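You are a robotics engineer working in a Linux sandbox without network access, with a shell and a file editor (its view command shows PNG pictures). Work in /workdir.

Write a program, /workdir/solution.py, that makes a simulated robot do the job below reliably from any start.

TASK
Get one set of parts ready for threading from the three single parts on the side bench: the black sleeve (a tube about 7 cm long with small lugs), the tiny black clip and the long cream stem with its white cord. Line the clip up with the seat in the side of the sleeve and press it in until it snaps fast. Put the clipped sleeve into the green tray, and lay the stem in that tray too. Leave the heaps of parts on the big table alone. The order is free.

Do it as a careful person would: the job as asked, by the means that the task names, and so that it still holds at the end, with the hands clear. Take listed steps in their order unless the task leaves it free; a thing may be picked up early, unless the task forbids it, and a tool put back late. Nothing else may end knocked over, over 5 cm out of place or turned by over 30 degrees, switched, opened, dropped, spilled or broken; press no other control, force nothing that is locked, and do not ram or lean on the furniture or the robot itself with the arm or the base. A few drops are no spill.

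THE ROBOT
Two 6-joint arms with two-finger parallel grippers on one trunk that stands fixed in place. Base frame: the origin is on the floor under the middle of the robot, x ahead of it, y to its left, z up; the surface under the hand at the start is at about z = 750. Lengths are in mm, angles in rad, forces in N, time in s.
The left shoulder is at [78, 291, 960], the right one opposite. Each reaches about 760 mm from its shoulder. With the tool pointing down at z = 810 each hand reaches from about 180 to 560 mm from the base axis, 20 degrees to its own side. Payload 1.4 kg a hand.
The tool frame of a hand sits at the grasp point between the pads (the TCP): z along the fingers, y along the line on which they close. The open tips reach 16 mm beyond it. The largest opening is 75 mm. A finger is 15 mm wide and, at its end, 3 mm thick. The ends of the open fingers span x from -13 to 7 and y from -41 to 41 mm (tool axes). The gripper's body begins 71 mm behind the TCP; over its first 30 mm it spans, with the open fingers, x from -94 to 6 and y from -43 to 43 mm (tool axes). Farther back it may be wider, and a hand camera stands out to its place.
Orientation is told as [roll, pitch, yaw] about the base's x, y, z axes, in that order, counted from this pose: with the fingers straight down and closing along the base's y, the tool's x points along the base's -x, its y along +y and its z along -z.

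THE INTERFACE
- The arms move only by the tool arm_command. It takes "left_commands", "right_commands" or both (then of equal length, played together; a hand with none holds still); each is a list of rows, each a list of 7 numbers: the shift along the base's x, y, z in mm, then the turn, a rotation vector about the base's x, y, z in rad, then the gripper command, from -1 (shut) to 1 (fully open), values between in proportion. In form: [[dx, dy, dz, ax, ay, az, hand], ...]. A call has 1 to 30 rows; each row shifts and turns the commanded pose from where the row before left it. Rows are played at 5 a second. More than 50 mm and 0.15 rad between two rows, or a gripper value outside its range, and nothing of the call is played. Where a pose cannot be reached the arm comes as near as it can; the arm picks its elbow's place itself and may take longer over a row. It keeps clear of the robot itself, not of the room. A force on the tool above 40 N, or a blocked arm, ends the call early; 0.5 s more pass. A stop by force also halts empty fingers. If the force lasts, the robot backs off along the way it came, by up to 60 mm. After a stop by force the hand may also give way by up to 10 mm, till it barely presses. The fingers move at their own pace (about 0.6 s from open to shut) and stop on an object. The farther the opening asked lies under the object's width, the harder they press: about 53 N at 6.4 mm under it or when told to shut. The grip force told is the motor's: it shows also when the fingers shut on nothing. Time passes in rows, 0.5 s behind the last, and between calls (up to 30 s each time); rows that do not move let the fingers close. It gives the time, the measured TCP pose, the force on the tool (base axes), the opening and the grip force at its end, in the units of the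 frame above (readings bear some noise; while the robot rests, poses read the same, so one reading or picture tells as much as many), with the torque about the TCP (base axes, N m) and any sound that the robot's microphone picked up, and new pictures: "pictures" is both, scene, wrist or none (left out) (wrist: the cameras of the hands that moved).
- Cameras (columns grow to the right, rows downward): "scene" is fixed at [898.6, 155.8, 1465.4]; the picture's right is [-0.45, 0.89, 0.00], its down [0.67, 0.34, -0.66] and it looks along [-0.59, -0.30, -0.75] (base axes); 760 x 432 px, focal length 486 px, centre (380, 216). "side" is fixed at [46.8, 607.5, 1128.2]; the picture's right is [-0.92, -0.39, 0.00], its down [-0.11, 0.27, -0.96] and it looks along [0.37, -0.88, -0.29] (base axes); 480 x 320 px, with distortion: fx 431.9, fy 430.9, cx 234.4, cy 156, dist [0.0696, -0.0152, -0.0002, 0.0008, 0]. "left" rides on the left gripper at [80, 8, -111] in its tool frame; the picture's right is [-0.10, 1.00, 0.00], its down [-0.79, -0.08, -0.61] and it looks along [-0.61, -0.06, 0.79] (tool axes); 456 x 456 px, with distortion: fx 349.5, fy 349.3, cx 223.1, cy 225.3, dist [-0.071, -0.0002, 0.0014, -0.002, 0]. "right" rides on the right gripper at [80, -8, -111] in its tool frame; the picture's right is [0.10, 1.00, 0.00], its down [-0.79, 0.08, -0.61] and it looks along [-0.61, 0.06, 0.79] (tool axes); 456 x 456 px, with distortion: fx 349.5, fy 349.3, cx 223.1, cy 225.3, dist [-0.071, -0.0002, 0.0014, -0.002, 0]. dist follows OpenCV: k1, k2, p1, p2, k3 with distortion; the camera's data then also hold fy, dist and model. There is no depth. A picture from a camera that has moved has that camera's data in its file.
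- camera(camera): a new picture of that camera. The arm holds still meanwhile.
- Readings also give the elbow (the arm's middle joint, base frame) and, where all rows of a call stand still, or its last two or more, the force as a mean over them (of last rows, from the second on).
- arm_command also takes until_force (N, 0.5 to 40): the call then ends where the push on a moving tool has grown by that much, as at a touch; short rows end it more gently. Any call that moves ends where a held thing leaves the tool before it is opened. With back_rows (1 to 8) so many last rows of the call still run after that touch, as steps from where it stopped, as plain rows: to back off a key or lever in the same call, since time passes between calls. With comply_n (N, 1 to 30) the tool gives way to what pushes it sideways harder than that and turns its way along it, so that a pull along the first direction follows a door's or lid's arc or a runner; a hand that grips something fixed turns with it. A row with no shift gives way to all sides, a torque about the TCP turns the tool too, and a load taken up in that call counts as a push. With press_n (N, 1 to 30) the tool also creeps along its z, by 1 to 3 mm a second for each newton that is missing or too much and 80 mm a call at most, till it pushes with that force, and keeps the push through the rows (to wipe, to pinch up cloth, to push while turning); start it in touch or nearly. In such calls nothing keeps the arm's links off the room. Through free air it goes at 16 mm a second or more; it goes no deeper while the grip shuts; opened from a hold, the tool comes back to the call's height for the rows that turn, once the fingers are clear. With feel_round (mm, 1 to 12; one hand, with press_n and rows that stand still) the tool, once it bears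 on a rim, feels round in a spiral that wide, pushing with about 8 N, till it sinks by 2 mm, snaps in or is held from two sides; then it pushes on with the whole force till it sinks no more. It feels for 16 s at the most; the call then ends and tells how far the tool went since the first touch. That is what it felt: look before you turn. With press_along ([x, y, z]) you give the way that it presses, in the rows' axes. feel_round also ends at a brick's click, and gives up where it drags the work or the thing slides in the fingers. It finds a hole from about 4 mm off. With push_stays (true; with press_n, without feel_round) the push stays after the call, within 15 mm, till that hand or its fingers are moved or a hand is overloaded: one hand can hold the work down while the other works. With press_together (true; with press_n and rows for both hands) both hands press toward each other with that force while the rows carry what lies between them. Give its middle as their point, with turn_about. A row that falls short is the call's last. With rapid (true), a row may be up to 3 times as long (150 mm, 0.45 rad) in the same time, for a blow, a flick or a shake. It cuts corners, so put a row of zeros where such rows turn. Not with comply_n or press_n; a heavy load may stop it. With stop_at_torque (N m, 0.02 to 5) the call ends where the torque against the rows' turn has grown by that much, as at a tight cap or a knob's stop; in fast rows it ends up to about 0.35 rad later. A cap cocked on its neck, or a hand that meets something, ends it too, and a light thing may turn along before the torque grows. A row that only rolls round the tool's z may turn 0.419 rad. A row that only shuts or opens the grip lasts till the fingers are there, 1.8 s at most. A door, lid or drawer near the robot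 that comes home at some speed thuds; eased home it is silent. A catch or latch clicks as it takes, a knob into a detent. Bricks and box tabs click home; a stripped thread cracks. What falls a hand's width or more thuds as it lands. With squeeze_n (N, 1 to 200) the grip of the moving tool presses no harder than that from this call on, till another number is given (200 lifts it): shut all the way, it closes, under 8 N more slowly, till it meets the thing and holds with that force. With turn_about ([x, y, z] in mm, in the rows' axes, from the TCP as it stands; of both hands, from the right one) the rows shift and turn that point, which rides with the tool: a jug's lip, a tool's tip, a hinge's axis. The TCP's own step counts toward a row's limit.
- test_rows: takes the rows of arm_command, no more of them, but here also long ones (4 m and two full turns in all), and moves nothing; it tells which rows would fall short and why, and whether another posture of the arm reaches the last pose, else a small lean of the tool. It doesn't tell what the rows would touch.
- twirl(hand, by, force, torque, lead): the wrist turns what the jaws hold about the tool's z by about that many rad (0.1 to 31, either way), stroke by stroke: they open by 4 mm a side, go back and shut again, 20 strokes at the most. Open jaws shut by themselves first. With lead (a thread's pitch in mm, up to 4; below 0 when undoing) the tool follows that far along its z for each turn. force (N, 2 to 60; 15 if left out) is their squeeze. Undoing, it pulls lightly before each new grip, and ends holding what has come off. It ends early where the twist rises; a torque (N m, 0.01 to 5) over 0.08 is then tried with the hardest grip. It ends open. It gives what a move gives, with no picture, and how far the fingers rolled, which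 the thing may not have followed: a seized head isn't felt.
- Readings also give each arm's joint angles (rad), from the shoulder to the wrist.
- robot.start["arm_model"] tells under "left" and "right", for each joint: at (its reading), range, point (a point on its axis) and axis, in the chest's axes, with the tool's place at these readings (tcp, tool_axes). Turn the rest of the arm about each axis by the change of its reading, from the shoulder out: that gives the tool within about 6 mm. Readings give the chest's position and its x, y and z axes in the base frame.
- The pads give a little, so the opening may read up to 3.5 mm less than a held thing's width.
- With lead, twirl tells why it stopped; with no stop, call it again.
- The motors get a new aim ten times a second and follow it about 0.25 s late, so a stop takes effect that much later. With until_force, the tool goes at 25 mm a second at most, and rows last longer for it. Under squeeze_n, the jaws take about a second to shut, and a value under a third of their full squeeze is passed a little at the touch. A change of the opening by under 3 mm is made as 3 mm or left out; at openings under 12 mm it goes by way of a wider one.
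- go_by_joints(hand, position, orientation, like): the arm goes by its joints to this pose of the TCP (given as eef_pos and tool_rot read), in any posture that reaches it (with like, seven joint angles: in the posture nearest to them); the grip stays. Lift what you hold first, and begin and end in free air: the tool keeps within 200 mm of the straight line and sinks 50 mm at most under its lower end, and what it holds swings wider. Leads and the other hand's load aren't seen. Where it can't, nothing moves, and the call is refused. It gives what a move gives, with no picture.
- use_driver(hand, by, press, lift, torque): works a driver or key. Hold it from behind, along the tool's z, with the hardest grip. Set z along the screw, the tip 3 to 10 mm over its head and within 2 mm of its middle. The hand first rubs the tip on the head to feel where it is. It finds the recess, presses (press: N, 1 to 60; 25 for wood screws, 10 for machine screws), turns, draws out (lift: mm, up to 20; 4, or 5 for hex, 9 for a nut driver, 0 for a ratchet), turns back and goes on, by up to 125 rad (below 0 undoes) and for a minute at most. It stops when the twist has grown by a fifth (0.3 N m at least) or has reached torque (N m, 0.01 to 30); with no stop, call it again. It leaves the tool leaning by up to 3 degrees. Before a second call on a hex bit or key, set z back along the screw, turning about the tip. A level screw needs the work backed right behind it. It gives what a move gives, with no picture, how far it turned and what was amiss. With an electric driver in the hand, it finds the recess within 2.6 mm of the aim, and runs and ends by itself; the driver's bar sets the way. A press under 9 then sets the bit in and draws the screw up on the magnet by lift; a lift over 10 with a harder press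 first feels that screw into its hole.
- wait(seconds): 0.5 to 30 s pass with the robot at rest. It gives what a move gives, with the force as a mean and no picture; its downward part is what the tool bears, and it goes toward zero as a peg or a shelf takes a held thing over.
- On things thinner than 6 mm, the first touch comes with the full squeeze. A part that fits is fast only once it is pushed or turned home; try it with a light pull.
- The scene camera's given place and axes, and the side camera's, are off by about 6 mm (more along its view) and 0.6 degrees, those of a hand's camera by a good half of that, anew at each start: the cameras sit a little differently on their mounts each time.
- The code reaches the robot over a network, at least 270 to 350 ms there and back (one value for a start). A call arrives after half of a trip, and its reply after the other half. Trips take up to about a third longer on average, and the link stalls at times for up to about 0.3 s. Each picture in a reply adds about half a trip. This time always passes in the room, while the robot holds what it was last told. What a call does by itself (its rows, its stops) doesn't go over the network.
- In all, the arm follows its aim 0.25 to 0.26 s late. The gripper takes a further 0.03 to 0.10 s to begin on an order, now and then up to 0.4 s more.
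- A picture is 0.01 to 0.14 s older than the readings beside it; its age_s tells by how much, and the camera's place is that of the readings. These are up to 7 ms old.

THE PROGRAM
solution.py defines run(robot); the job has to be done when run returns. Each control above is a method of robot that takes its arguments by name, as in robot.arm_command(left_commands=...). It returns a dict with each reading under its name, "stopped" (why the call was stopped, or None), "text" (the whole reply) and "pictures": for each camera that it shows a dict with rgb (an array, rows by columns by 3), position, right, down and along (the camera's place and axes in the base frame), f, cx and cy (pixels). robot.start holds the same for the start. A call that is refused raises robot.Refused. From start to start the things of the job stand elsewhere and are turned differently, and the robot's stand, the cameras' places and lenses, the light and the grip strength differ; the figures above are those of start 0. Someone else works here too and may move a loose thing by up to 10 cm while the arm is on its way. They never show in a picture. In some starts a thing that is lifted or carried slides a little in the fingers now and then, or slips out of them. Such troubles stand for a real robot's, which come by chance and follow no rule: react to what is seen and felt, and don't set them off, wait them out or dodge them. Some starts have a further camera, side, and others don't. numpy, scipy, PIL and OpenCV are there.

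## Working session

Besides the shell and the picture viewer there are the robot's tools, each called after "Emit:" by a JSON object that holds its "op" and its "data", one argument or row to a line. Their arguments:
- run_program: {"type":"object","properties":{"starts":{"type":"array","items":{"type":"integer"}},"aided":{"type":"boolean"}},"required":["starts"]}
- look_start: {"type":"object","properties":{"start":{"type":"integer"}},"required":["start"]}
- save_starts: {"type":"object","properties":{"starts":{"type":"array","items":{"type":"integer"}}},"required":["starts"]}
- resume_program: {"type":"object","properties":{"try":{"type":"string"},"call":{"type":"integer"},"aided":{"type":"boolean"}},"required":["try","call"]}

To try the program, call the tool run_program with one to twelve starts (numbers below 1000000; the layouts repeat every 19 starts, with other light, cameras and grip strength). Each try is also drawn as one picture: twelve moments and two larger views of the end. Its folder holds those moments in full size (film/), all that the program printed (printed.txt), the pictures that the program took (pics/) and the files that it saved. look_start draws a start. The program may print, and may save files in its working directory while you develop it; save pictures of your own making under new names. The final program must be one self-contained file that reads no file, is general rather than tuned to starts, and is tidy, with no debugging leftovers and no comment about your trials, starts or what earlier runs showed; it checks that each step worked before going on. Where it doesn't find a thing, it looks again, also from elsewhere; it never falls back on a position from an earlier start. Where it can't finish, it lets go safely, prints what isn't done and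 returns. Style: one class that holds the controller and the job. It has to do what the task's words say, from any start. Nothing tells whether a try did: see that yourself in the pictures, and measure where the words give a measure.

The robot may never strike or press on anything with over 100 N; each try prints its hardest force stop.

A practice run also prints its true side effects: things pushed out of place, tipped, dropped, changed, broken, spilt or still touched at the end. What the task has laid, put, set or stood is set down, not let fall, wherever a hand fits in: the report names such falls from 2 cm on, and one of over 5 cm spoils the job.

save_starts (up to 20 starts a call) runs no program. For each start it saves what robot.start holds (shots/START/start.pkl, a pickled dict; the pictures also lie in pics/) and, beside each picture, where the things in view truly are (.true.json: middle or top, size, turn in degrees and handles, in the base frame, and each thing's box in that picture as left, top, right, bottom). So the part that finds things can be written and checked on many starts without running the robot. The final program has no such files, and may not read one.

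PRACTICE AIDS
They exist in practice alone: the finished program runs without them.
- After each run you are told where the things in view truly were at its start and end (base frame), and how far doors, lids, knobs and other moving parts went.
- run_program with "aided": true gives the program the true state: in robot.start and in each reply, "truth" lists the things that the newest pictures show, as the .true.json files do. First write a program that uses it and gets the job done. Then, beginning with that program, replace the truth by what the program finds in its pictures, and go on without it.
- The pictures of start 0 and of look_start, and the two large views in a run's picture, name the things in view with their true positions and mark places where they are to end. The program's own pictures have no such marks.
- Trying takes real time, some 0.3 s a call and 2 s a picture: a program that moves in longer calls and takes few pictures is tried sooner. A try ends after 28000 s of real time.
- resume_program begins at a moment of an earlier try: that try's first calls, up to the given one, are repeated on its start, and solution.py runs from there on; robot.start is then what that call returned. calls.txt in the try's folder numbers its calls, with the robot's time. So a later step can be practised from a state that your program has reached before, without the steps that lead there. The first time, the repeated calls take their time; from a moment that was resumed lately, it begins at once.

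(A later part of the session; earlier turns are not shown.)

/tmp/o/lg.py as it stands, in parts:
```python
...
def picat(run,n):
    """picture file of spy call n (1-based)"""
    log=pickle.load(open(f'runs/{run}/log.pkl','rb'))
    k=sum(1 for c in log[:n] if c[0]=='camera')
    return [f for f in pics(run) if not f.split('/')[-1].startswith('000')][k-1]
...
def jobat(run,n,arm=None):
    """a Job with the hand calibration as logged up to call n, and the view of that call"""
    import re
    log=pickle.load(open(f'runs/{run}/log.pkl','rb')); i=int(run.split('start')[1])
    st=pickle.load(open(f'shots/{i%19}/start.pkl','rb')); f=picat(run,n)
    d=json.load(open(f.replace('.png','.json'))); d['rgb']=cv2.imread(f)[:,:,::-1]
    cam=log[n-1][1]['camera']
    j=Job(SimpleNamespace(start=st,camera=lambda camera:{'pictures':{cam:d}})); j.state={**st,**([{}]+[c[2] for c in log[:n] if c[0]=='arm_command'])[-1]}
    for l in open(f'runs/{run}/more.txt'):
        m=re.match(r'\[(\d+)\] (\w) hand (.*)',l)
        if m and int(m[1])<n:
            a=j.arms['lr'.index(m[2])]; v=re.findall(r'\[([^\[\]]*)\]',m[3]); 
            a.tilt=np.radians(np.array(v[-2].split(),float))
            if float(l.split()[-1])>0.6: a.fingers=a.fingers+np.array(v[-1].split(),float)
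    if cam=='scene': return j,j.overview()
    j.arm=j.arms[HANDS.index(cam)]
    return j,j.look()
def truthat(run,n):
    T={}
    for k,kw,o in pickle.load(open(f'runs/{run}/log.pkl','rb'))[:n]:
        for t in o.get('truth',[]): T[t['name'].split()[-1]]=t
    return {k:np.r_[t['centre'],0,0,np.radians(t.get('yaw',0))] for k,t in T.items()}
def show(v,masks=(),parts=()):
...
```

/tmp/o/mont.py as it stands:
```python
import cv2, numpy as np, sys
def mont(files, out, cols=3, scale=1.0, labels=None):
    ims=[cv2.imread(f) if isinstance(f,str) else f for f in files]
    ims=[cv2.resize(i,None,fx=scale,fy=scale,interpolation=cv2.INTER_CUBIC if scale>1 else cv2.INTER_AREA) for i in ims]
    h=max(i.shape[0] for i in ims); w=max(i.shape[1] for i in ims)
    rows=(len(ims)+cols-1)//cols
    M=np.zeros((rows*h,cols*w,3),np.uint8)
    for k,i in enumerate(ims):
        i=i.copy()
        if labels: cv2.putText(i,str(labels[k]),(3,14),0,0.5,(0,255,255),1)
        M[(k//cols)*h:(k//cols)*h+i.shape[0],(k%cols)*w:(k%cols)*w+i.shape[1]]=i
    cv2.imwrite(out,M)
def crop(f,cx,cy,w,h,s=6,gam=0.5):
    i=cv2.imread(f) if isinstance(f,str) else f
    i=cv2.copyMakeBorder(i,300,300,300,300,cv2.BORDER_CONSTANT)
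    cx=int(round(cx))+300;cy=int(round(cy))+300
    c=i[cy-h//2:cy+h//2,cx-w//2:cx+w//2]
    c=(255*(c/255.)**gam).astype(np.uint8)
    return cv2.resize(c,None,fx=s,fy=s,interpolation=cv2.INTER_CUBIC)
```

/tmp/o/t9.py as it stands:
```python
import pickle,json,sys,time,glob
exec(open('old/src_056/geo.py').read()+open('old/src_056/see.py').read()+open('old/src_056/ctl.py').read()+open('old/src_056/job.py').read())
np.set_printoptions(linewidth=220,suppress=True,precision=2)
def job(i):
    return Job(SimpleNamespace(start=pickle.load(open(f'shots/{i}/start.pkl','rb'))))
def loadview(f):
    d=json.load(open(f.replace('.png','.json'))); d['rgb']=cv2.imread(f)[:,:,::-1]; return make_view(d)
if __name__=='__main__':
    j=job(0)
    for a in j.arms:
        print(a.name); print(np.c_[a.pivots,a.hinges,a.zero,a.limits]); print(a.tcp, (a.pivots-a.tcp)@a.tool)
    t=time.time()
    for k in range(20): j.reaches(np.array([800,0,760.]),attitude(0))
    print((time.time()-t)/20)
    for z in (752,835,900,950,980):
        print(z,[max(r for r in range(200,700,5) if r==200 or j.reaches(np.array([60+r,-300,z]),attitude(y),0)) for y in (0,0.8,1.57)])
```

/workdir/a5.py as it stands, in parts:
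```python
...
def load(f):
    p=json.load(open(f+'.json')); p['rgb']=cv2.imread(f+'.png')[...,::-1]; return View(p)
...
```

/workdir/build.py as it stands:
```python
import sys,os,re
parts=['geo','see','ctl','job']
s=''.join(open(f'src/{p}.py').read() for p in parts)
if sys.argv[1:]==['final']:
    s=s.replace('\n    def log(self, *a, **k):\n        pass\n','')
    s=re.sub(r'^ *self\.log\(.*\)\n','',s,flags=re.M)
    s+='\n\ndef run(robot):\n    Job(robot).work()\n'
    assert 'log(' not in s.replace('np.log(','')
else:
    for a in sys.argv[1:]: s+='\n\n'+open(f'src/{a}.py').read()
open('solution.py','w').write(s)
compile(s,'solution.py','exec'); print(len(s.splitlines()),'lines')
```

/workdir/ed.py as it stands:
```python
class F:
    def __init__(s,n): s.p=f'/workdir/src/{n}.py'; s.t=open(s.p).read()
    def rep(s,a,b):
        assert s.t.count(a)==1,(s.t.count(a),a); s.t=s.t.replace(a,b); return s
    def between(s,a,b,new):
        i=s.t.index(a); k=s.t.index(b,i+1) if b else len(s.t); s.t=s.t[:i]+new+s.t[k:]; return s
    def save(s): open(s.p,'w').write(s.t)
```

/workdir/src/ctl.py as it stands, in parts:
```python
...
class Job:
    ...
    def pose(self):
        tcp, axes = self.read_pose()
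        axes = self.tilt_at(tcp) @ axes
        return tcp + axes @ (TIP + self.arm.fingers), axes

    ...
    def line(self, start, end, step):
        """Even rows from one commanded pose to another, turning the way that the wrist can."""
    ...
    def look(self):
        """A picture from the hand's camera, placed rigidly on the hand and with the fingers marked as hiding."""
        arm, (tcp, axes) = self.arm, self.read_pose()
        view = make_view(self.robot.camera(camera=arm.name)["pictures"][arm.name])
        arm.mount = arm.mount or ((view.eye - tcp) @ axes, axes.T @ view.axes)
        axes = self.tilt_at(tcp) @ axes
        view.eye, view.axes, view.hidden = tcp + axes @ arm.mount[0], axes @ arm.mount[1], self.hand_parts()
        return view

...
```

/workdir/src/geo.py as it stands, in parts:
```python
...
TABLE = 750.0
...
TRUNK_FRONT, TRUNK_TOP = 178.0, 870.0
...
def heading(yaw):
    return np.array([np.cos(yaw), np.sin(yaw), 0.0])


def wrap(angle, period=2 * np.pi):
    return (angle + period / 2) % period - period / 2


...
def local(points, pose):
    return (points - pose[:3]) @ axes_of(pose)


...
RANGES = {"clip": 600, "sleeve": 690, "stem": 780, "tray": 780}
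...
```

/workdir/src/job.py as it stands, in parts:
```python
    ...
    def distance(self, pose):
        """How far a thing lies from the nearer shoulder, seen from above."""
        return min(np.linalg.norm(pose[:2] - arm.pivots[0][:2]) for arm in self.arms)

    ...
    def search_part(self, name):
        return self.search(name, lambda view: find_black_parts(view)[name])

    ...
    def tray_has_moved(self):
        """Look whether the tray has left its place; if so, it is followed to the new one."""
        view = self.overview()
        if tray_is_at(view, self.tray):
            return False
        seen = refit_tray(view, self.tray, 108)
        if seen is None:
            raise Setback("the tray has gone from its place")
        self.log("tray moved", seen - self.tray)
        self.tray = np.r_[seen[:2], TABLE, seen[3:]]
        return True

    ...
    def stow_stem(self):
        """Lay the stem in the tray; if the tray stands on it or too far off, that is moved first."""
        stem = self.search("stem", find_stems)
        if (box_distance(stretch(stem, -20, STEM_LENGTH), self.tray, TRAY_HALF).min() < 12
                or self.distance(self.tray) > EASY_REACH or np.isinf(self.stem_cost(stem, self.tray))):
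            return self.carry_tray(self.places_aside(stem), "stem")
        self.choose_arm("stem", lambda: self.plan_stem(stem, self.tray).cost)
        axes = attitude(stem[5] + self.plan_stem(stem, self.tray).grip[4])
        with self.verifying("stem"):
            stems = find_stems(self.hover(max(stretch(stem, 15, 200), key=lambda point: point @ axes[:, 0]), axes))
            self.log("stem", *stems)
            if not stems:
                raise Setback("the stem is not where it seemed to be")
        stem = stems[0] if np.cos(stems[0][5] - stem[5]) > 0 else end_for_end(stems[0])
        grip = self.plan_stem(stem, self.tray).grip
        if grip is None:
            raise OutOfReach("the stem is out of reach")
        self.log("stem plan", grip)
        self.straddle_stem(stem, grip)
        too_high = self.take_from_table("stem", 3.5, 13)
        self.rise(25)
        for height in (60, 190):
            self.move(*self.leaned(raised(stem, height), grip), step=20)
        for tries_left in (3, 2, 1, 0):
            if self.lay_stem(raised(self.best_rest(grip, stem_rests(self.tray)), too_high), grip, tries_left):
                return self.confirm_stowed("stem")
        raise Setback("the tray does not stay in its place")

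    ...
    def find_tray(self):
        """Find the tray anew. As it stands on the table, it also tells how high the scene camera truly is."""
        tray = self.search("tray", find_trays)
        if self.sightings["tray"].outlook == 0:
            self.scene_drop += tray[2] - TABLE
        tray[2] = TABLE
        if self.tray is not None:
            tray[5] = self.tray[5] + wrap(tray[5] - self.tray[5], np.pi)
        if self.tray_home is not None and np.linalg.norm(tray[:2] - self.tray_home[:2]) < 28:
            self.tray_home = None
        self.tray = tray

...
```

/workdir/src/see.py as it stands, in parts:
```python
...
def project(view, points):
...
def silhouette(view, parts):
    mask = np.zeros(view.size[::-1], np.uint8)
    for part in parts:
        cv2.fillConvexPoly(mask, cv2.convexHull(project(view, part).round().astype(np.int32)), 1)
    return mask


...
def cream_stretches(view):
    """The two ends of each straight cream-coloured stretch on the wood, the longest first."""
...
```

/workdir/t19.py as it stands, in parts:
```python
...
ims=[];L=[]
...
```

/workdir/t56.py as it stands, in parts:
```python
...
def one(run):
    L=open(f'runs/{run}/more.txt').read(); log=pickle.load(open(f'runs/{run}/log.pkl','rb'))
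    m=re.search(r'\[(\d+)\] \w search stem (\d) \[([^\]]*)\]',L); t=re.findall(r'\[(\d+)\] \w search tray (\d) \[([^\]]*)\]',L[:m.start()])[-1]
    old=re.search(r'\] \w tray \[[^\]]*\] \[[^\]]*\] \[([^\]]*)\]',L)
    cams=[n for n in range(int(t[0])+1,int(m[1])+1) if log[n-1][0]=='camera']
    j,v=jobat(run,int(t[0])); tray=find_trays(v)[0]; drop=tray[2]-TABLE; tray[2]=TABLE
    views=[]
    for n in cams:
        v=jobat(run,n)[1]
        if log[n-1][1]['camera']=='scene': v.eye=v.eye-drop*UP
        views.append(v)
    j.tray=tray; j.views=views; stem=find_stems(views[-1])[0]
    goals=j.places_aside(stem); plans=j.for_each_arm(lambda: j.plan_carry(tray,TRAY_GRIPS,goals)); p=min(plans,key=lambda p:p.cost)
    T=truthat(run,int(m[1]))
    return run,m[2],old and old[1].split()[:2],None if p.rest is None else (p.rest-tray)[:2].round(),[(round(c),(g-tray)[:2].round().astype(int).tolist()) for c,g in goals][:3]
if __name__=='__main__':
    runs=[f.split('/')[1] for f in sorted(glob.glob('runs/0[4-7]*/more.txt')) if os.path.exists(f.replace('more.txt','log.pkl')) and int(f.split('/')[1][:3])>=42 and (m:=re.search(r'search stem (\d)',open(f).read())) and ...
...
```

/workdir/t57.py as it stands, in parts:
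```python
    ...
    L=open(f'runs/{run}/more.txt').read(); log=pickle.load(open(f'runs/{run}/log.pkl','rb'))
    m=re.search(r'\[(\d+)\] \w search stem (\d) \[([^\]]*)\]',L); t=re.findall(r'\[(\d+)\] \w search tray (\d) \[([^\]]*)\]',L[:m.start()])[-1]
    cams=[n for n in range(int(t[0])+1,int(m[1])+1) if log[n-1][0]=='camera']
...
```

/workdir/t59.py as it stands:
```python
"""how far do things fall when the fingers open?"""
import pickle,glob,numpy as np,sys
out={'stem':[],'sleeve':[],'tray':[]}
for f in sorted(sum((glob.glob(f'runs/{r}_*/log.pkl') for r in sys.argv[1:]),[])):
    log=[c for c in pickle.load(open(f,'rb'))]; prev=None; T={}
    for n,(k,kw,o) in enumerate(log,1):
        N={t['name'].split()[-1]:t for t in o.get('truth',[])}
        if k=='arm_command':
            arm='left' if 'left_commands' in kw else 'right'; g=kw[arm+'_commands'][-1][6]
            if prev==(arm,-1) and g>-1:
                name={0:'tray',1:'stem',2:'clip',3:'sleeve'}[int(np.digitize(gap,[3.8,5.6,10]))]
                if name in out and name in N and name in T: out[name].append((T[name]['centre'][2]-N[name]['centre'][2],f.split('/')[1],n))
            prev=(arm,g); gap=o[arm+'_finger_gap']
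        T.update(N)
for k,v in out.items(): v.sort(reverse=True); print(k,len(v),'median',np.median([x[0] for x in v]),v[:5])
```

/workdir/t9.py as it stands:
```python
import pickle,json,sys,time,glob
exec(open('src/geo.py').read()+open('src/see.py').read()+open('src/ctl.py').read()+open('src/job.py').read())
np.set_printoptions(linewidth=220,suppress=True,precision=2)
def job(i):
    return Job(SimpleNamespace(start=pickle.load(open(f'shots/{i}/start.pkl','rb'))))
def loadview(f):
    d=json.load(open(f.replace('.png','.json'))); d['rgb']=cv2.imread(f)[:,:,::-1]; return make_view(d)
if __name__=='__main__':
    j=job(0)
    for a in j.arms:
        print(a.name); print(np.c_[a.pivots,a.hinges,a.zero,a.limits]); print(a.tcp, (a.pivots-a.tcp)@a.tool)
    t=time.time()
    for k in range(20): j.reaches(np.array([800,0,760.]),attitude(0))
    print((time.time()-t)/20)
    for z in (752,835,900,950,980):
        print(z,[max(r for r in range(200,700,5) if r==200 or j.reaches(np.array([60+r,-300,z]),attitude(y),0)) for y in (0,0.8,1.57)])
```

Emit:
{"op": "run_program", "data": {
  "starts": [285,289,294,295,296,297,298,299,300,301,302,303],
  "aided": true
}}

```text
start 285: the program ran to its end; ended at 360 s after 226 calls; force stops 0; side effects: none; picture: runs/076_start285/film.png
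truly, at the start (base frame, mm): spare black sleeve middle [294.0, -32.0, 758.0], turned -39.0 degrees; green tray middle [575.0, -173.0, 776.0], turned 2.0 degrees; spare stem middle [439.0, -74.0, 754.0], turned 10.0 degrees; loose clip middle [330.0, 70.0, 752.0], turned 180.0 degrees; stem's tied cord middle [339.0, -191.0, 752.0]
truly, at the end (base frame, mm): spare black sleeve middle [603.0, -244.0, 762.0], turned 91.0 degrees; green tray middle [580.0, -175.0, 772.0], turned 0.0 degrees; spare stem middle [536.0, -171.0, 758.0], turned -83.0 degrees; white tip middle [551.0, -284.0, 757.0], turned to -3.0 degrees (shut 0.0, open 90.0); stem's tied cord middle [517.0, -96.0, 756.0]; loose clip middle [603.0, -242.0, 771.0], turned -90.0 degrees
truly, parts that move: white tip turns from 0 (shut) to 90 (open) degrees: -1.2 at the start, -88.5 to 0.2 on the way, -3 at the end
Setback: neither arm can reach the stem.
   at [4]
  [178] heard: snap
Done.

start 289: the program ran to its end; ended at 320 s after 211 calls; force stops 0; side effects: none; picture: runs/076_start289/film.png
truly, at the start (base frame, mm): spare black sleeve middle [432.0, 133.0, 758.0], turned 14.0 degrees; green tray middle [575.0, -123.0, 776.0], turned 2.0 degrees; spare stem middle [439.0, -24.0, 754.0], turned 10.0 degrees; stem's tied cord middle [339.0, -141.0, 752.0]; loose clip middle [330.0, 120.0, 752.0], turned 180.0 degrees
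truly, at the end (base frame, mm): spare black sleeve middle [638.0, -64.0, 762.0], turned -91.0 degrees; green tray middle [576.0, -133.0, 772.0], turned 1.0 degrees; spare stem middle [550.0, -133.0, 759.0], turned 90.0 degrees; stem's tied cord middle [600.0, -220.0, 756.0]
truly, parts that move: white tip turns from 0 (shut) to 90 (open) degrees: -1.2 at the start, -88.3 to -1.2 on the way, -1.2 at the end
  [170] heard: snap
Done.

start 294: the program ran to its end; ended at 354 s after 216 calls; force stops 0; side effects: none; picture: runs/076_start294/film.png
truly, at the start (base frame, mm): spare black sleeve middle [288.0, -89.0, 758.0], turned -64.0 degrees; green tray middle [575.0, -223.0, 776.0], turned 2.0 degrees; spare stem middle [439.0, -124.0, 754.0], turned 10.0 degrees; loose clip middle [330.0, 20.0, 752.0], turned 180.0 degrees; stem's tied cord middle [339.0, -241.0, 752.0]
truly, at the end (base frame, mm): spare black sleeve middle [602.0, -316.0, 762.0], turned -87.0 degrees; green tray middle [571.0, -236.0, 772.0], turned 3.0 degrees; spare stem middle [543.0, -248.0, 759.0], turned -87.0 degrees; stem's tied cord middle [527.0, -176.0, 756.0]; white tip middle [548.0, -362.0, 757.0], turned to -1.2 degrees (shut 0.0, open 90.0); loose clip middle [602.0, -318.0, 771.0], turned -87.0 degrees
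truly, parts that move: white tip turns from 0 (shut) to 90 (open) degrees: -1.2 at the start, -85 to -1.1 on the way, -1.2 at the end
  [22] stopped in row 4 (right hand): the held thing left the tool; the commanded pose is now the measured one
Setback: stopped in row 4 (right hand): the held thing left the tool; the commanded pose is now the measured one.
   at [22]
  [176] heard: snap
Done.

start 295: the program ran to its end; ended at 416 s after 274 calls; force stops 0; side effects: none; picture: runs/076_start295/film.png
truly, at the start (base frame, mm): spare black sleeve middle [265.0, -5.0, 758.0], turned 52.0 degrees; green tray middle [525.0, -173.0, 776.0], turned 2.0 degrees; spare stem middle [389.0, -74.0, 754.0], turned 10.0 degrees; loose clip middle [280.0, 70.0, 752.0], turned 180.0 degrees; stem's tied cord middle [289.0, -191.0, 752.0]
truly, at the end (base frame, mm): spare black sleeve middle [540.0, -131.0, 762.0], turned 93.0 degrees; green tray middle [519.0, -182.0, 772.0], turned 1.0 degrees; spare stem middle [492.0, -177.0, 759.0], turned 91.0 degrees; stem's tied cord middle [541.0, -267.0, 756.0]; loose clip middle [540.0, -129.0, 771.0], turned -85.0 degrees; white tip middle [490.0, -63.0, 757.0], turned to -1.2 degrees (shut 0.0, open 90.0)
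truly, parts that move: white tip turns from 0 (shut) to 90 (open) degrees: -1.2 at the start, -80.1 to -1.1 on the way, -1.2 at the end
Setback: the fingers would not settle at the clip.
   at [152]
  [234] heard: snap
Done.

start 296: the program ran to its end; ended at 332 s after 210 calls; force stops 0; side effects: none; picture: runs/076_start296/film.png
truly, at the start (base frame, mm): spare black sleeve middle [382.0, -16.0, 758.0], turned 28.0 degrees; green tray middle [623.0, 126.0, 776.0], turned 92.0 degrees; spare stem middle [524.0, -11.0, 754.0], turned 100.0 degrees; loose clip middle [380.0, -120.0, 752.0], turned -90.0 degrees; stem's tied cord middle [641.0, -110.0, 752.0]
truly, at the end (base frame, mm): spare black sleeve middle [545.0, 112.0, 762.0], turned 3.0 degrees; green tray middle [623.0, 139.0, 772.0], turned 92.0 degrees; spare stem middle [623.0, 169.0, 759.0], turned -177.0 degrees; white tip middle [508.0, 163.0, 757.0], turned to -1.2 degrees (shut 0.0, open 90.0); loose clip middle [547.0, 112.0, 771.0], turned -177.0 degrees
truly, parts that move: white tip turns from 0 (shut) to 90 (open) degrees: -1.2 at the start, -70 to -1.2 on the way, -1.2 at the end
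  [162] heard: snap
Done.

start 297: the program ran to its end; ended at 316 s after 205 calls; force stops 0; side effects: none; picture: runs/076_start297/film.png
truly, at the start (base frame, mm): spare black sleeve middle [420.0, 150.0, 758.0], turned 7.0 degrees; green tray middle [575.0, -73.0, 776.0], turned 2.0 degrees; spare stem middle [439.0, 26.0, 754.0], turned 10.0 degrees; loose clip middle [330.0, 170.0, 752.0], turned 180.0 degrees; stem's tied cord middle [339.0, -91.0, 752.0]
truly, at the end (base frame, mm): spare black sleeve middle [629.0, -12.0, 762.0], turned -90.0 degrees; green tray middle [577.0, -81.0, 772.0], turned 0.0 degrees; spare stem middle [548.0, -79.0, 759.0], turned 89.0 degrees
truly, parts that move: white tip turns from 0 (shut) to 90 (open) degrees: -1.2 at the start, -87.1 to -1.1 on the way, -1.2 at the end
  [166] heard: snap
Done.

start 298: the program ran to its end; ended at 316 s after 207 calls; force stops 0; side effects: none; picture: runs/076_start298/film.png
truly, at the start (base frame, mm): spare black sleeve middle [384.0, 51.0, 758.0], turned -85.0 degrees; green tray middle [525.0, -173.0, 776.0], turned 2.0 degrees; spare stem middle [389.0, -74.0, 754.0], turned 10.0 degrees; loose clip middle [280.0, 70.0, 752.0], turned 180.0 degrees; stem's tied cord middle [289.0, -191.0, 752.0]
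truly, at the end (base frame, mm): spare black sleeve middle [546.0, -268.0, 762.0], turned -89.0 degrees; green tray middle [521.0, -173.0, 772.0], turned 1.0 degrees; spare stem middle [487.0, -199.0, 759.0], turned -88.0 degrees; white tip middle [492.0, -313.0, 757.0], turned to -1.2 degrees (shut 0.0, open 90.0); stem's tied cord middle [478.0, -117.0, 756.0]; loose clip middle [546.0, -270.0, 771.0], turned 90.0 degrees
truly, parts that move: white tip turns from 0 (shut) to 90 (open) degrees: -1.2 at the start, -78.6 to -1.1 on the way, -1.2 at the end
  [161] heard: snap
Done.

start 299: the program ran to its end; ended at 332 s after 217 calls; force stops 0; side effects: none; picture: runs/076_start299/film.png
truly, at the start (base frame, mm): spare black sleeve middle [332.0, 80.0, 758.0], turned -102.0 degrees; green tray middle [525.0, -173.0, 776.0], turned 2.0 degrees; spare stem middle [389.0, -74.0, 754.0], turned 10.0 degrees; loose clip middle [280.0, 70.0, 752.0], turned 180.0 degrees; stem's tied cord middle [289.0, -191.0, 752.0]
truly, at the end (base frame, mm): spare black sleeve middle [645.0, -91.0, 762.0], turned -96.0 degrees; green tray middle [575.0, -131.0, 772.0], turned -3.0 degrees; spare stem middle [552.0, -149.0, 759.0], turned 87.0 degrees; stem's tied cord middle [594.0, -220.0, 756.0]
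truly, parts that move: white tip turns from 0 (shut) to 90 (open) degrees: -1.2 at the start, -82.7 to -1.2 on the way, -1.2 at the end
  [5] MOVED tray [525.0, -173.0, 776.0] [562.0, -125.0, 776.0]
Setback: the tray has been moved.
   at [13]
  [173] heard: snap
Done.

start 300: the program ran to its end; ended at 445 s after 291 calls; force stops 0; side effects: none; picture: runs/076_start300/film.png
truly, at the start (base frame, mm): spare black sleeve middle [439.0, 100.0, 758.0], turned 50.0 degrees; green tray middle [525.0, -123.0, 776.0], turned 2.0 degrees; spare stem middle [389.0, -24.0, 754.0], turned 10.0 degrees; stem's tied cord middle [289.0, -141.0, 752.0]; loose clip middle [280.0, 120.0, 752.0], turned 180.0 degrees
truly, at the end (base frame, mm): spare black sleeve middle [578.0, -74.0, 762.0], turned 94.0 degrees; green tray middle [532.0, -136.0, 772.0], turned 1.0 degrees; spare stem middle [517.0, -128.0, 758.0], turned 87.0 degrees; stem's tied cord middle [518.0, -174.0, 758.0]
truly, parts that move: white tip turns from 0 (shut) to 90 (open) degrees: -1.2 at the start, -5.2 to 62.8 on the way, 62.7 at the end
Setback: the hand does not see the tray's wall.
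   at [13]
Setback: the stem is not where it seemed to be.
   at [51]
Setback: the stem has gone from its place.
   at [64]
Setback: the fingers missed the stem.
   at [86]
  [87] MOVED stem [387.0, -17.0, 754.0] [390.0, -33.0, 754.0]
Setback: the hand does not see the tray's wall.
   at [137]
Setback: the hand does not see the tray's wall.
   at [146]
Setback: the hand does not see the tray's wall.
   at [154]
  [251] heard: snap
Done.

start 301: the program ran to its end; ended at 320 s after 211 calls; force stops 0; side effects: none; picture: runs/076_start301/film.png
truly, at the start (base frame, mm): spare black sleeve middle [365.0, 0.0, 758.0], turned -71.0 degrees; green tray middle [623.0, 126.0, 776.0], turned 92.0 degrees; spare stem middle [524.0, -11.0, 754.0], turned 100.0 degrees; loose clip middle [380.0, -120.0, 752.0], turned -90.0 degrees
truly, at the end (base frame, mm): spare black sleeve middle [565.0, 105.0, 762.0], turned 1.0 degrees; green tray middle [633.0, 126.0, 772.0], turned 91.0 degrees; spare stem middle [633.0, 142.0, 759.0], turned 175.0 degrees; white tip middle [519.0, 153.0, 757.0], turned to -1.2 degrees (shut 0.0, open 90.0)
truly, parts that move: white tip turns from 0 (shut) to 90 (open) degrees: -1.2 at the start, -73.5 to -1.2 on the way, -1.2 at the end
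  [165] heard: snap
Done.

start 302: the program ran to its end; ended at 298 s after 207 calls; force stops 0; side effects: none; picture: runs/076_start302/film.png
truly, at the start (base frame, mm): spare black sleeve middle [316.0, -96.0, 758.0], turned 17.0 degrees; green tray middle [623.0, 125.0, 776.0], turned 92.0 degrees; spare stem middle [524.0, -11.0, 754.0], turned 100.0 degrees; loose clip middle [380.0, -120.0, 752.0], turned -90.0 degrees; stem's tied cord middle [641.0, -111.0, 752.0]
truly, at the end (base frame, mm): spare black sleeve middle [557.0, 112.0, 762.0], turned 3.0 degrees; green tray middle [627.0, 135.0, 772.0], turned 92.0 degrees; spare stem middle [624.0, 163.0, 759.0], turned -178.0 degrees; white tip middle [509.0, 158.0, 757.0], turned to -1.2 degrees (shut 0.0, open 90.0); loose clip middle [559.0, 112.0, 771.0], turned -177.0 degrees
truly, parts that move: white tip turns from 0 (shut) to 90 (open) degrees: -1.2 at the start, -68.7 to -1.2 on the way, -1.2 at the end
  [161] heard: snap
Done.

start 303: the program ran to its end; ended at 346 s after 230 calls; force stops 0; side effects: none; picture: runs/076_start303/film.png
truly, at the start (base frame, mm): spare black sleeve middle [427.0, 92.0, 758.0], turned -139.0 degrees; green tray middle [525.0, -173.0, 776.0], turned 2.0 degrees; spare stem middle [389.0, -74.0, 754.0], turned 10.0 degrees; stem's tied cord middle [289.0, -191.0, 752.0]; loose clip middle [280.0, 70.0, 752.0], turned 180.0 degrees
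truly, at the end (base frame, mm): spare black sleeve middle [547.0, -220.0, 762.0], turned -89.0 degrees; green tray middle [525.0, -173.0, 772.0], turned 1.0 degrees; spare stem middle [499.0, -188.0, 759.0], turned -89.0 degrees; white tip middle [500.0, -302.0, 757.0], turned to -1.2 degrees (shut 0.0, open 90.0); stem's tied cord middle [478.0, -111.0, 756.0]; loose clip middle [547.0, -222.0, 771.0], turned -87.0 degrees
truly, parts that move: white tip turns from 0 (shut) to 90 (open) degrees: -1.2 at the start, -83.1 to -1.2 on the way, -1.2 at the end
  [186] heard: snap
Done.
```

```bash
cd /workdir && python3 t59.py 076; sed -n 1,62p runs/076_start300/more.txt | cut -c1-170; cat > t60.py <<'EOF'
from lg import *
import sys
run=sys.argv[1]; ims=[]
log=pickle.load(open(f'runs/{run}/log.pkl','rb'))
cams=[n for n in range(1,len(log)) if log[n-1][0]=='camera' and log[n-1][1]['camera']!='scene']
for n in map(int,sys.argv[2:]):
    n=max(c for c in cams if c<=n); j,v=jobat(run,n)
    im=show(v,[v.green,v.wood]); 
    for e in cream_stretches(v): cv2.line(im,*[tuple(p) for p in project(v,e).round().astype(int).tolist()],(0,255,255),1)
    cv2.putText(im,f'{n}',(4,14),0,.5,(0,255,255)); ims.append(np.vstack([cv2.imread(picat(run,n)),im]))
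cv2.imwrite('v/b.png',np.hstack(ims))
EOF
python3 t60.py 076_start300 13 51 64 137
```

```text
stem 12 median 0.5 [(3.0, '076_start289', 68), (2.0, '076_start301', 65), (2.0, '076_start300', 120), (1.0, '076_start302', 65), (1.0, '076_start298', 69)]
sleeve 12 median 4.0 [(7.0, '076_start285', 219), (6.0, '076_start297', 198), (5.0, '076_start300', 284), (5.0, '076_start299', 210), (5.0, '076_start289', 205)]
tray 26 median 1.0 [(6.0, '076_start289', 95), (2.0, '076_start300', 36), (2.0, '076_start298', 95), (2.0, '076_start297', 27), (2.0, '076_start295', 27)]
[3] r search tray 0 [ 534.3 -117.5  753.1    0.     0.     1.6]
[3] r left the stem is not in the tray the clip is not fast in the sleeve the sleeve is not in the tray
[4] r search stem 0 [295.3 -39.5 753.5   0.    0.    0.2]
[10] r hand [[-1.77  2.64  2.79]] [-0.55  3.13  2.79] [-3.06 -1.68  3.57] 0.93
[13] SETBACK the hand does not see the tray's wall
[16] r search tray 0 [ 534.4 -117.4  750.2    0.     0.     1.6]
[16] r left the stem is not in the tray the clip is not fast in the sleeve the sleeve is not in the tray
[17] r search stem 0 [296.2 -39.4 753.5   0.    0.    0.2]
[20] r tray [ 0.  98.5 24.   0.   0. ] [-9.6 -0.4  0.   0.   0.   0. ] [ -20. -100.    0.    0.    0.    0.]
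[26] r clasp tray 2.7 [ 426.6 -124.7  773. ]
[41] r search tray 0 [ 515.9 -216.7  744.4    0.     0.     1.6]
[41] r left the stem is not in the tray the tray is not back in its place the clip is not fast in the sleeve the sleeve is not in the tray
[42] r search stem 0 [290.  -39.6 753.5   0.    0.    0.2]
[49] r hand [[ 0.32 -0.24  0.6 ]] [-0.51  2.73  3.39] [-0.18  0.01 -0.15] 0.92
[51] r stem
[51] SETBACK the stem is not where it seemed to be
[54] r search tray 0 [ 515.7 -216.7  749.5    0.     0.     1.6]
[54] r left the stem is not in the tray the tray is not back in its place the clip is not fast in the sleeve the sleeve is not in the tray
[57] l search stem 1 [304.5 -55.6 753.5   0.    0.    0.2]
[60] r stem [290.  -38.4 753.5   0.    0.    0.2] [625.6 376.1 753.5   0.    0.    0.7]
[60] r stem plan [50.   0.  -3.   0.2  0. ]
[64] SETBACK the stem has gone from its place
[69] r search tray 0 [ 515.6 -216.7  749.9    0.     0.     1.6]
[69] r left the stem is not in the tray the tray is not back in its place the clip is not fast in the sleeve the sleeve is not in the tray
[72] l search stem 1 [304.5 -56.6 753.5   0.    0.    0.2]
[76] r stem [290.7 -38.3 753.5   0.    0.    0.2]
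[76] r stem plan [50.   0.  -3.   0.2  0. ]
[86] r clasp stem 0. [339.2  -3.5 760.3]
[86] SETBACK the fingers missed the stem
  [87] MOVED stem [387.0, -17.0, 754.0] [390.0, -33.0, 754.0]
[91] r search tray 0 [ 515.6 -216.8  749.9    0.     0.     1.6]
[91] r left the stem is not in the tray the tray is not back in its place the clip is not fast in the sleeve the sleeve is not in the tray
[92] r search stem 0 [298.3 -55.9 753.5   0.    0.    0.3]
[95] r stem [486.7   9.5 753.5   0.    0.    3.5]
[95] r stem plan [50.   0.  -3.   0.2  0. ]
[104] r clasp stem 4.7 [342.2 -37.7 752. ]
[113] r walls [-8.7  0.5  0.   0.   0.   0. ]
[124] r stowed stem True
[127] r search tray 0 [ 515.7 -216.7  750.2    0.     0.     1.6]
[127] r left the tray is not back in its place the clip is not fast in the sleeve the sleeve is not in the tray
[134] r hand [[-0.16  0.03 -3.12] [ 0.18  0.74 -2.08]] [-0.43  3.11  0.79] [ 0.15 -0.01  0.14] 0.94
[137] SETBACK the hand does not see the tray's wall
[141] r search tray 0 [ 515.7 -216.7  750.     0.     0.     1.6]
[141] r left the tray is not back in its place the clip is not fast in the sleeve the sleeve is not in the tray
[146] SETBACK the hand does not see the tray's wall
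[150] r search tray 0 [ 515.6 -216.8  749.8    0.     0.     1.6]
[150] r left the tray is not back in its place the clip is not fast in the sleeve the sleeve is not in the tray
[154] SETBACK the hand does not see the tray's wall
[158] r search tray 0 [ 515.8 -216.7  750.3    0.     0.     1.6]
[158] r left the tray is not back in its place the clip is not fast in the sleeve the sleeve is not in the tray
[163] r tray [ 0.  98.5 24.   0.   0. ] [-9.2 -0.4  0.   0.   0.  -0. ] [18.6 99.3  0.   0.   0.  -0. ]
[168] r clasp tray 2.7 [ 407.1 -220.3  774.8]
[175] r search tray 0 [ 534.4 -124.7  750.7    0.     0.     1.6]
[175] r left the clip is not fast in the sleeve the sleeve is not in the tray
[176] r search clip 0 [287.1 124.  752.5   0.    0.    3.1]
[177] r search sleeve 0 [445.7 105.5 758.4   0.    0.    0.9]
[183] l hand [[-0.49  1.94 -3.81] [-0.57  2.84  1.42] [ 0.13  2.37 -1.37]] [-1.4   1.96 -1.26] [-1.14  1.04 -3.47] 0.94
[185] l recognise sleeve [440.   96.6 760.4] [-1.3  0.  50. ] 1.81
[188] l recognise clip [279.5 110.4 752.5] [  0.    0.  203.2] 1.48
[192] l recognise clip [281.  115.1 752.5] [  0.    0.  183.4] 1.74
[196] l recognise clip [281.2 113.6 752.5] [  0.    0.  180.8] 2.17
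[199] l track clip [280.5 112.7 752.5] [  0.    0.  177.7] 3.52
```

View /workdir/v/b.png

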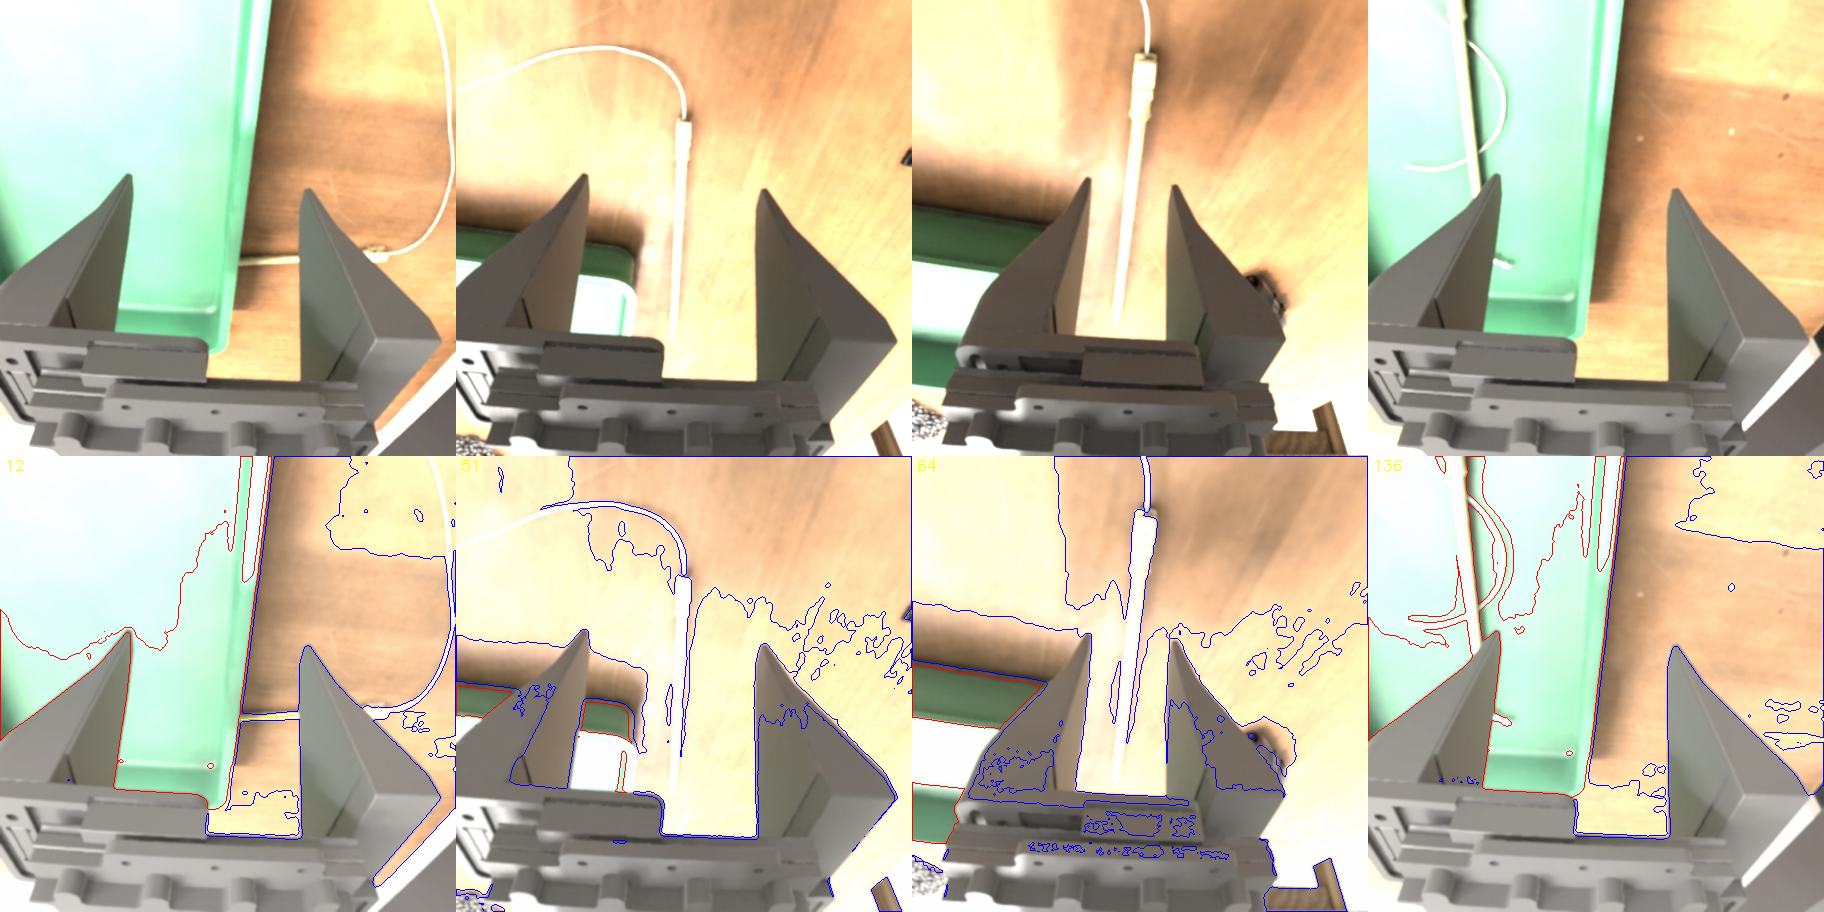

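```bash
cd /workdir && cp -r src old/src_076 && cat > e77.py <<'EOF'
from ed import F
s=F('see')
s.rep('''    return SimpleNamespace(
        eye=''','''    reddish = (r - g > np.clip(0.4 * np.percentile(r - g, 85), 0.04, 0.12)) | (rgb[..., 0] > GLARE)
    return SimpleNamespace(
        eye=''')
s.rep('''        wood=(r - g > np.clip(0.4 * np.percentile(r - g, 85), 0.04, 0.12)) & (g - b > 0.08))''','''        wood=reddish & (g - b > 0.08))''')
s.rep('''    shown = silhouette(view, view.hidden) == 0

''','''    shown = (silhouette(view, view.hidden) == 0) & (view.green | view.wood | (view.rgb[..., 1] < GLARE))

''')
s.rep("(view.rgb[..., 1] > 238) & (blue > 0.1)","(view.rgb[..., 1] > GLARE) & (blue > 0.1)")
s.save()
g=F('geo'); g.rep("UNSEEN = 0.1 ","GLARE = 238.0                                    # brightness from which on a colour is washed out\nUNSEEN = 0.1 "); g.save()
EOF
python3 e77.py && python3 build.py dev x6 && cat > t61.py <<'EOF'
"""old against new perception on the logged pictures"""
from lg import *
import re,sys,os,lg,t9
from multiprocessing import Pool
OLD={}; exec(''.join(open(f'{sys.argv[1]}/{p}.py').read() for p in('geo','see')),OLD); NEW=vars(t9)
def remake(M,run,n,v):
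    f=picat(run,n); d=json.load(open(f.replace('.png','.json'))); d['rgb']=cv2.imread(f)[:,:,::-1]
    w=M['make_view'](d); w.eye,w.axes,w.hidden=v.eye,v.axes,v.hidden; return w
def one(run):
    L=open(f'runs/{run}/more.txt').read(); log=pickle.load(open(f'runs/{run}/log.pkl','rb')); out=[]
    cams=[n for n in range(1,len(log)+1) if log[n-1][0]=='camera']; hand=[n for n in cams if log[n-1][1]['camera']!='scene']
    jobs=[]
    for m in re.finditer(r'^\[(\d+)\] (.*)$',L,re.M):
        n,t=int(m[1]),m[2]
        if re.match(r'\w stem( \[|$)',t): jobs+=[('hover',n)]+([('straddle',min(c for c in hand if c>n))] if '[' in t and max(hand)>n else [])
        elif re.match(r'\w tray \[',t) or "tray's wall" in t or re.match(r'\w walls',t): jobs.append(('wall',max(c for c in hand if c<=n)))
        elif re.match(r'\w search stem',t): jobs.append(('search',n))
        elif re.match(r'\w search (clip|sleeve)',t): jobs.append((t.split()[2],n))
        elif re.match(r'\w search tray',t): jobs.append(('tray',n))
    for kind,n in jobs:
        j,v=jobat(run,n); T=truthat(run,n); res=[]
        for M in (OLD,NEW):
            w=remake(M,run,n,v)
            if kind in('hover','search'):
                s=M['find_stems'](w); c=T['stem']
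                res.append('none' if not s else 'ok' if np.linalg.norm((s[0][:3]+100*heading(s[0][5])-c[:3])[:2])<45 and abs(wrap(s[0][5]-c[5],np.pi if kind=='hover' else 2*np.pi))<.25 else 'wrong')
            elif kind=='straddle':
                c=T['stem']; s=[p for p in map(stem_pose,M['cream_stretches'](w)) if abs(local(j.pose()[0],p)[1])<25 and abs(wrap(p[5]-c[5],np.pi))<.25]
                res.append('none' if not s else 'ok' if abs(local(j.pose()[0],s[0])[1]-local(j.pose()[0],c)[1])<13 and abs(wrap(s[0][5]-c[5],np.pi))<.12 else 'wrong')
            elif kind in('wall','tray'):
                c=T['tray']*1; c[2]=TABLE; c[5]+=np.pi/2; s=M['refit_tray'](w,c,36) if kind=='wall' else (M['find_trays'](w)+[None])[0]
                res.append('none' if s is None else 'ok' if np.linalg.norm((s-c)[:2])<30 else 'wrong')
            else:
                s=[p for p in M['find_black_parts'](w)[kind] if j.distance(p)<RANGES[kind] and p[0]>TRUNK_FRONT]
                res.append('none' if not s else 'ok' if kind in T and np.linalg.norm((s[0]-T[kind])[:2])<35 else 'wrong')
        out.append((kind,*res,run,n))
    return out
if __name__=='__main__':
    import collections
    runs=[r[5:] for r in sorted(sum((glob.glob(f'runs/{a}_*') for a in sys.argv[2:]),[]))]
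    R=sum(Pool(2).map(one,runs),[])
    for k,c in sorted(collections.Counter(r[:3] for r in R).items()): print(k,c)
    for r in R:
        if r[1]!=r[2] or r[2]=='wrong': print(r)
EOF
time python3 t61.py old/src_076 076 075 071 070 069 068 065
```

```text
1600 lines
('clip', 'none', 'none') 2
('clip', 'ok', 'ok') 94
('clip', 'wrong', 'wrong') 1
('hover', 'none', 'ok') 1
('hover', 'ok', 'ok') 86
('search', 'ok', 'ok') 187
('search', 'wrong', 'wrong') 10
('sleeve', 'none', 'none') 1
('sleeve', 'ok', 'ok') 196
('sleeve', 'wrong', 'wrong') 1
('straddle', 'none', 'ok') 1
('straddle', 'ok', 'ok') 77
('straddle', 'wrong', 'wrong') 8
('tray', 'ok', 'ok') 560
('wall', 'none', 'none') 1
('wall', 'none', 'ok') 4
('wall', 'ok', 'ok') 331
('straddle', 'wrong', 'wrong', '068_start223', 43)
('straddle', 'wrong', 'wrong', '068_start224', 31)
('straddle', 'wrong', 'wrong', '069_start234', 71)
('straddle', 'wrong', 'wrong', '070_start252', 47)
('straddle', 'wrong', 'wrong', '071_start271', 47)
('search', 'wrong', 'wrong', '075_start177', 6)
('clip', 'wrong', 'wrong', '075_start177', 123)
('search', 'wrong', 'wrong', '075_start285', 4)
('search', 'wrong', 'wrong', '075_start285', 9)
('search', 'wrong', 'wrong', '075_start285', 13)
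('search', 'wrong', 'wrong', '075_start285', 17)
('search', 'wrong', 'wrong', '075_start285', 21)
('search', 'wrong', 'wrong', '075_start285', 25)
('search', 'wrong', 'wrong', '075_start285', 29)
('search', 'wrong', 'wrong', '075_start285', 33)
('sleeve', 'wrong', 'wrong', '075_start285', 41)
('straddle', 'wrong', 'wrong', '075_start290', 47)
('search', 'wrong', 'wrong', '076_start285', 4)
('straddle', 'wrong', 'wrong', '076_start298', 47)
('straddle', 'wrong', 'wrong', '076_start299', 56)
('wall', 'none', 'ok', '076_start300', 12)
('hover', 'none', 'ok', '076_start300', 51)
('straddle', 'none', 'ok', '076_start300', 64)
('wall', 'none', 'ok', '076_start300', 136)
('wall', 'none', 'ok', '076_start300', 145)
('wall', 'none', 'ok', '076_start300', 153)
real	2m20.404s
user	4m23.449s
sys	0m3.661s
```

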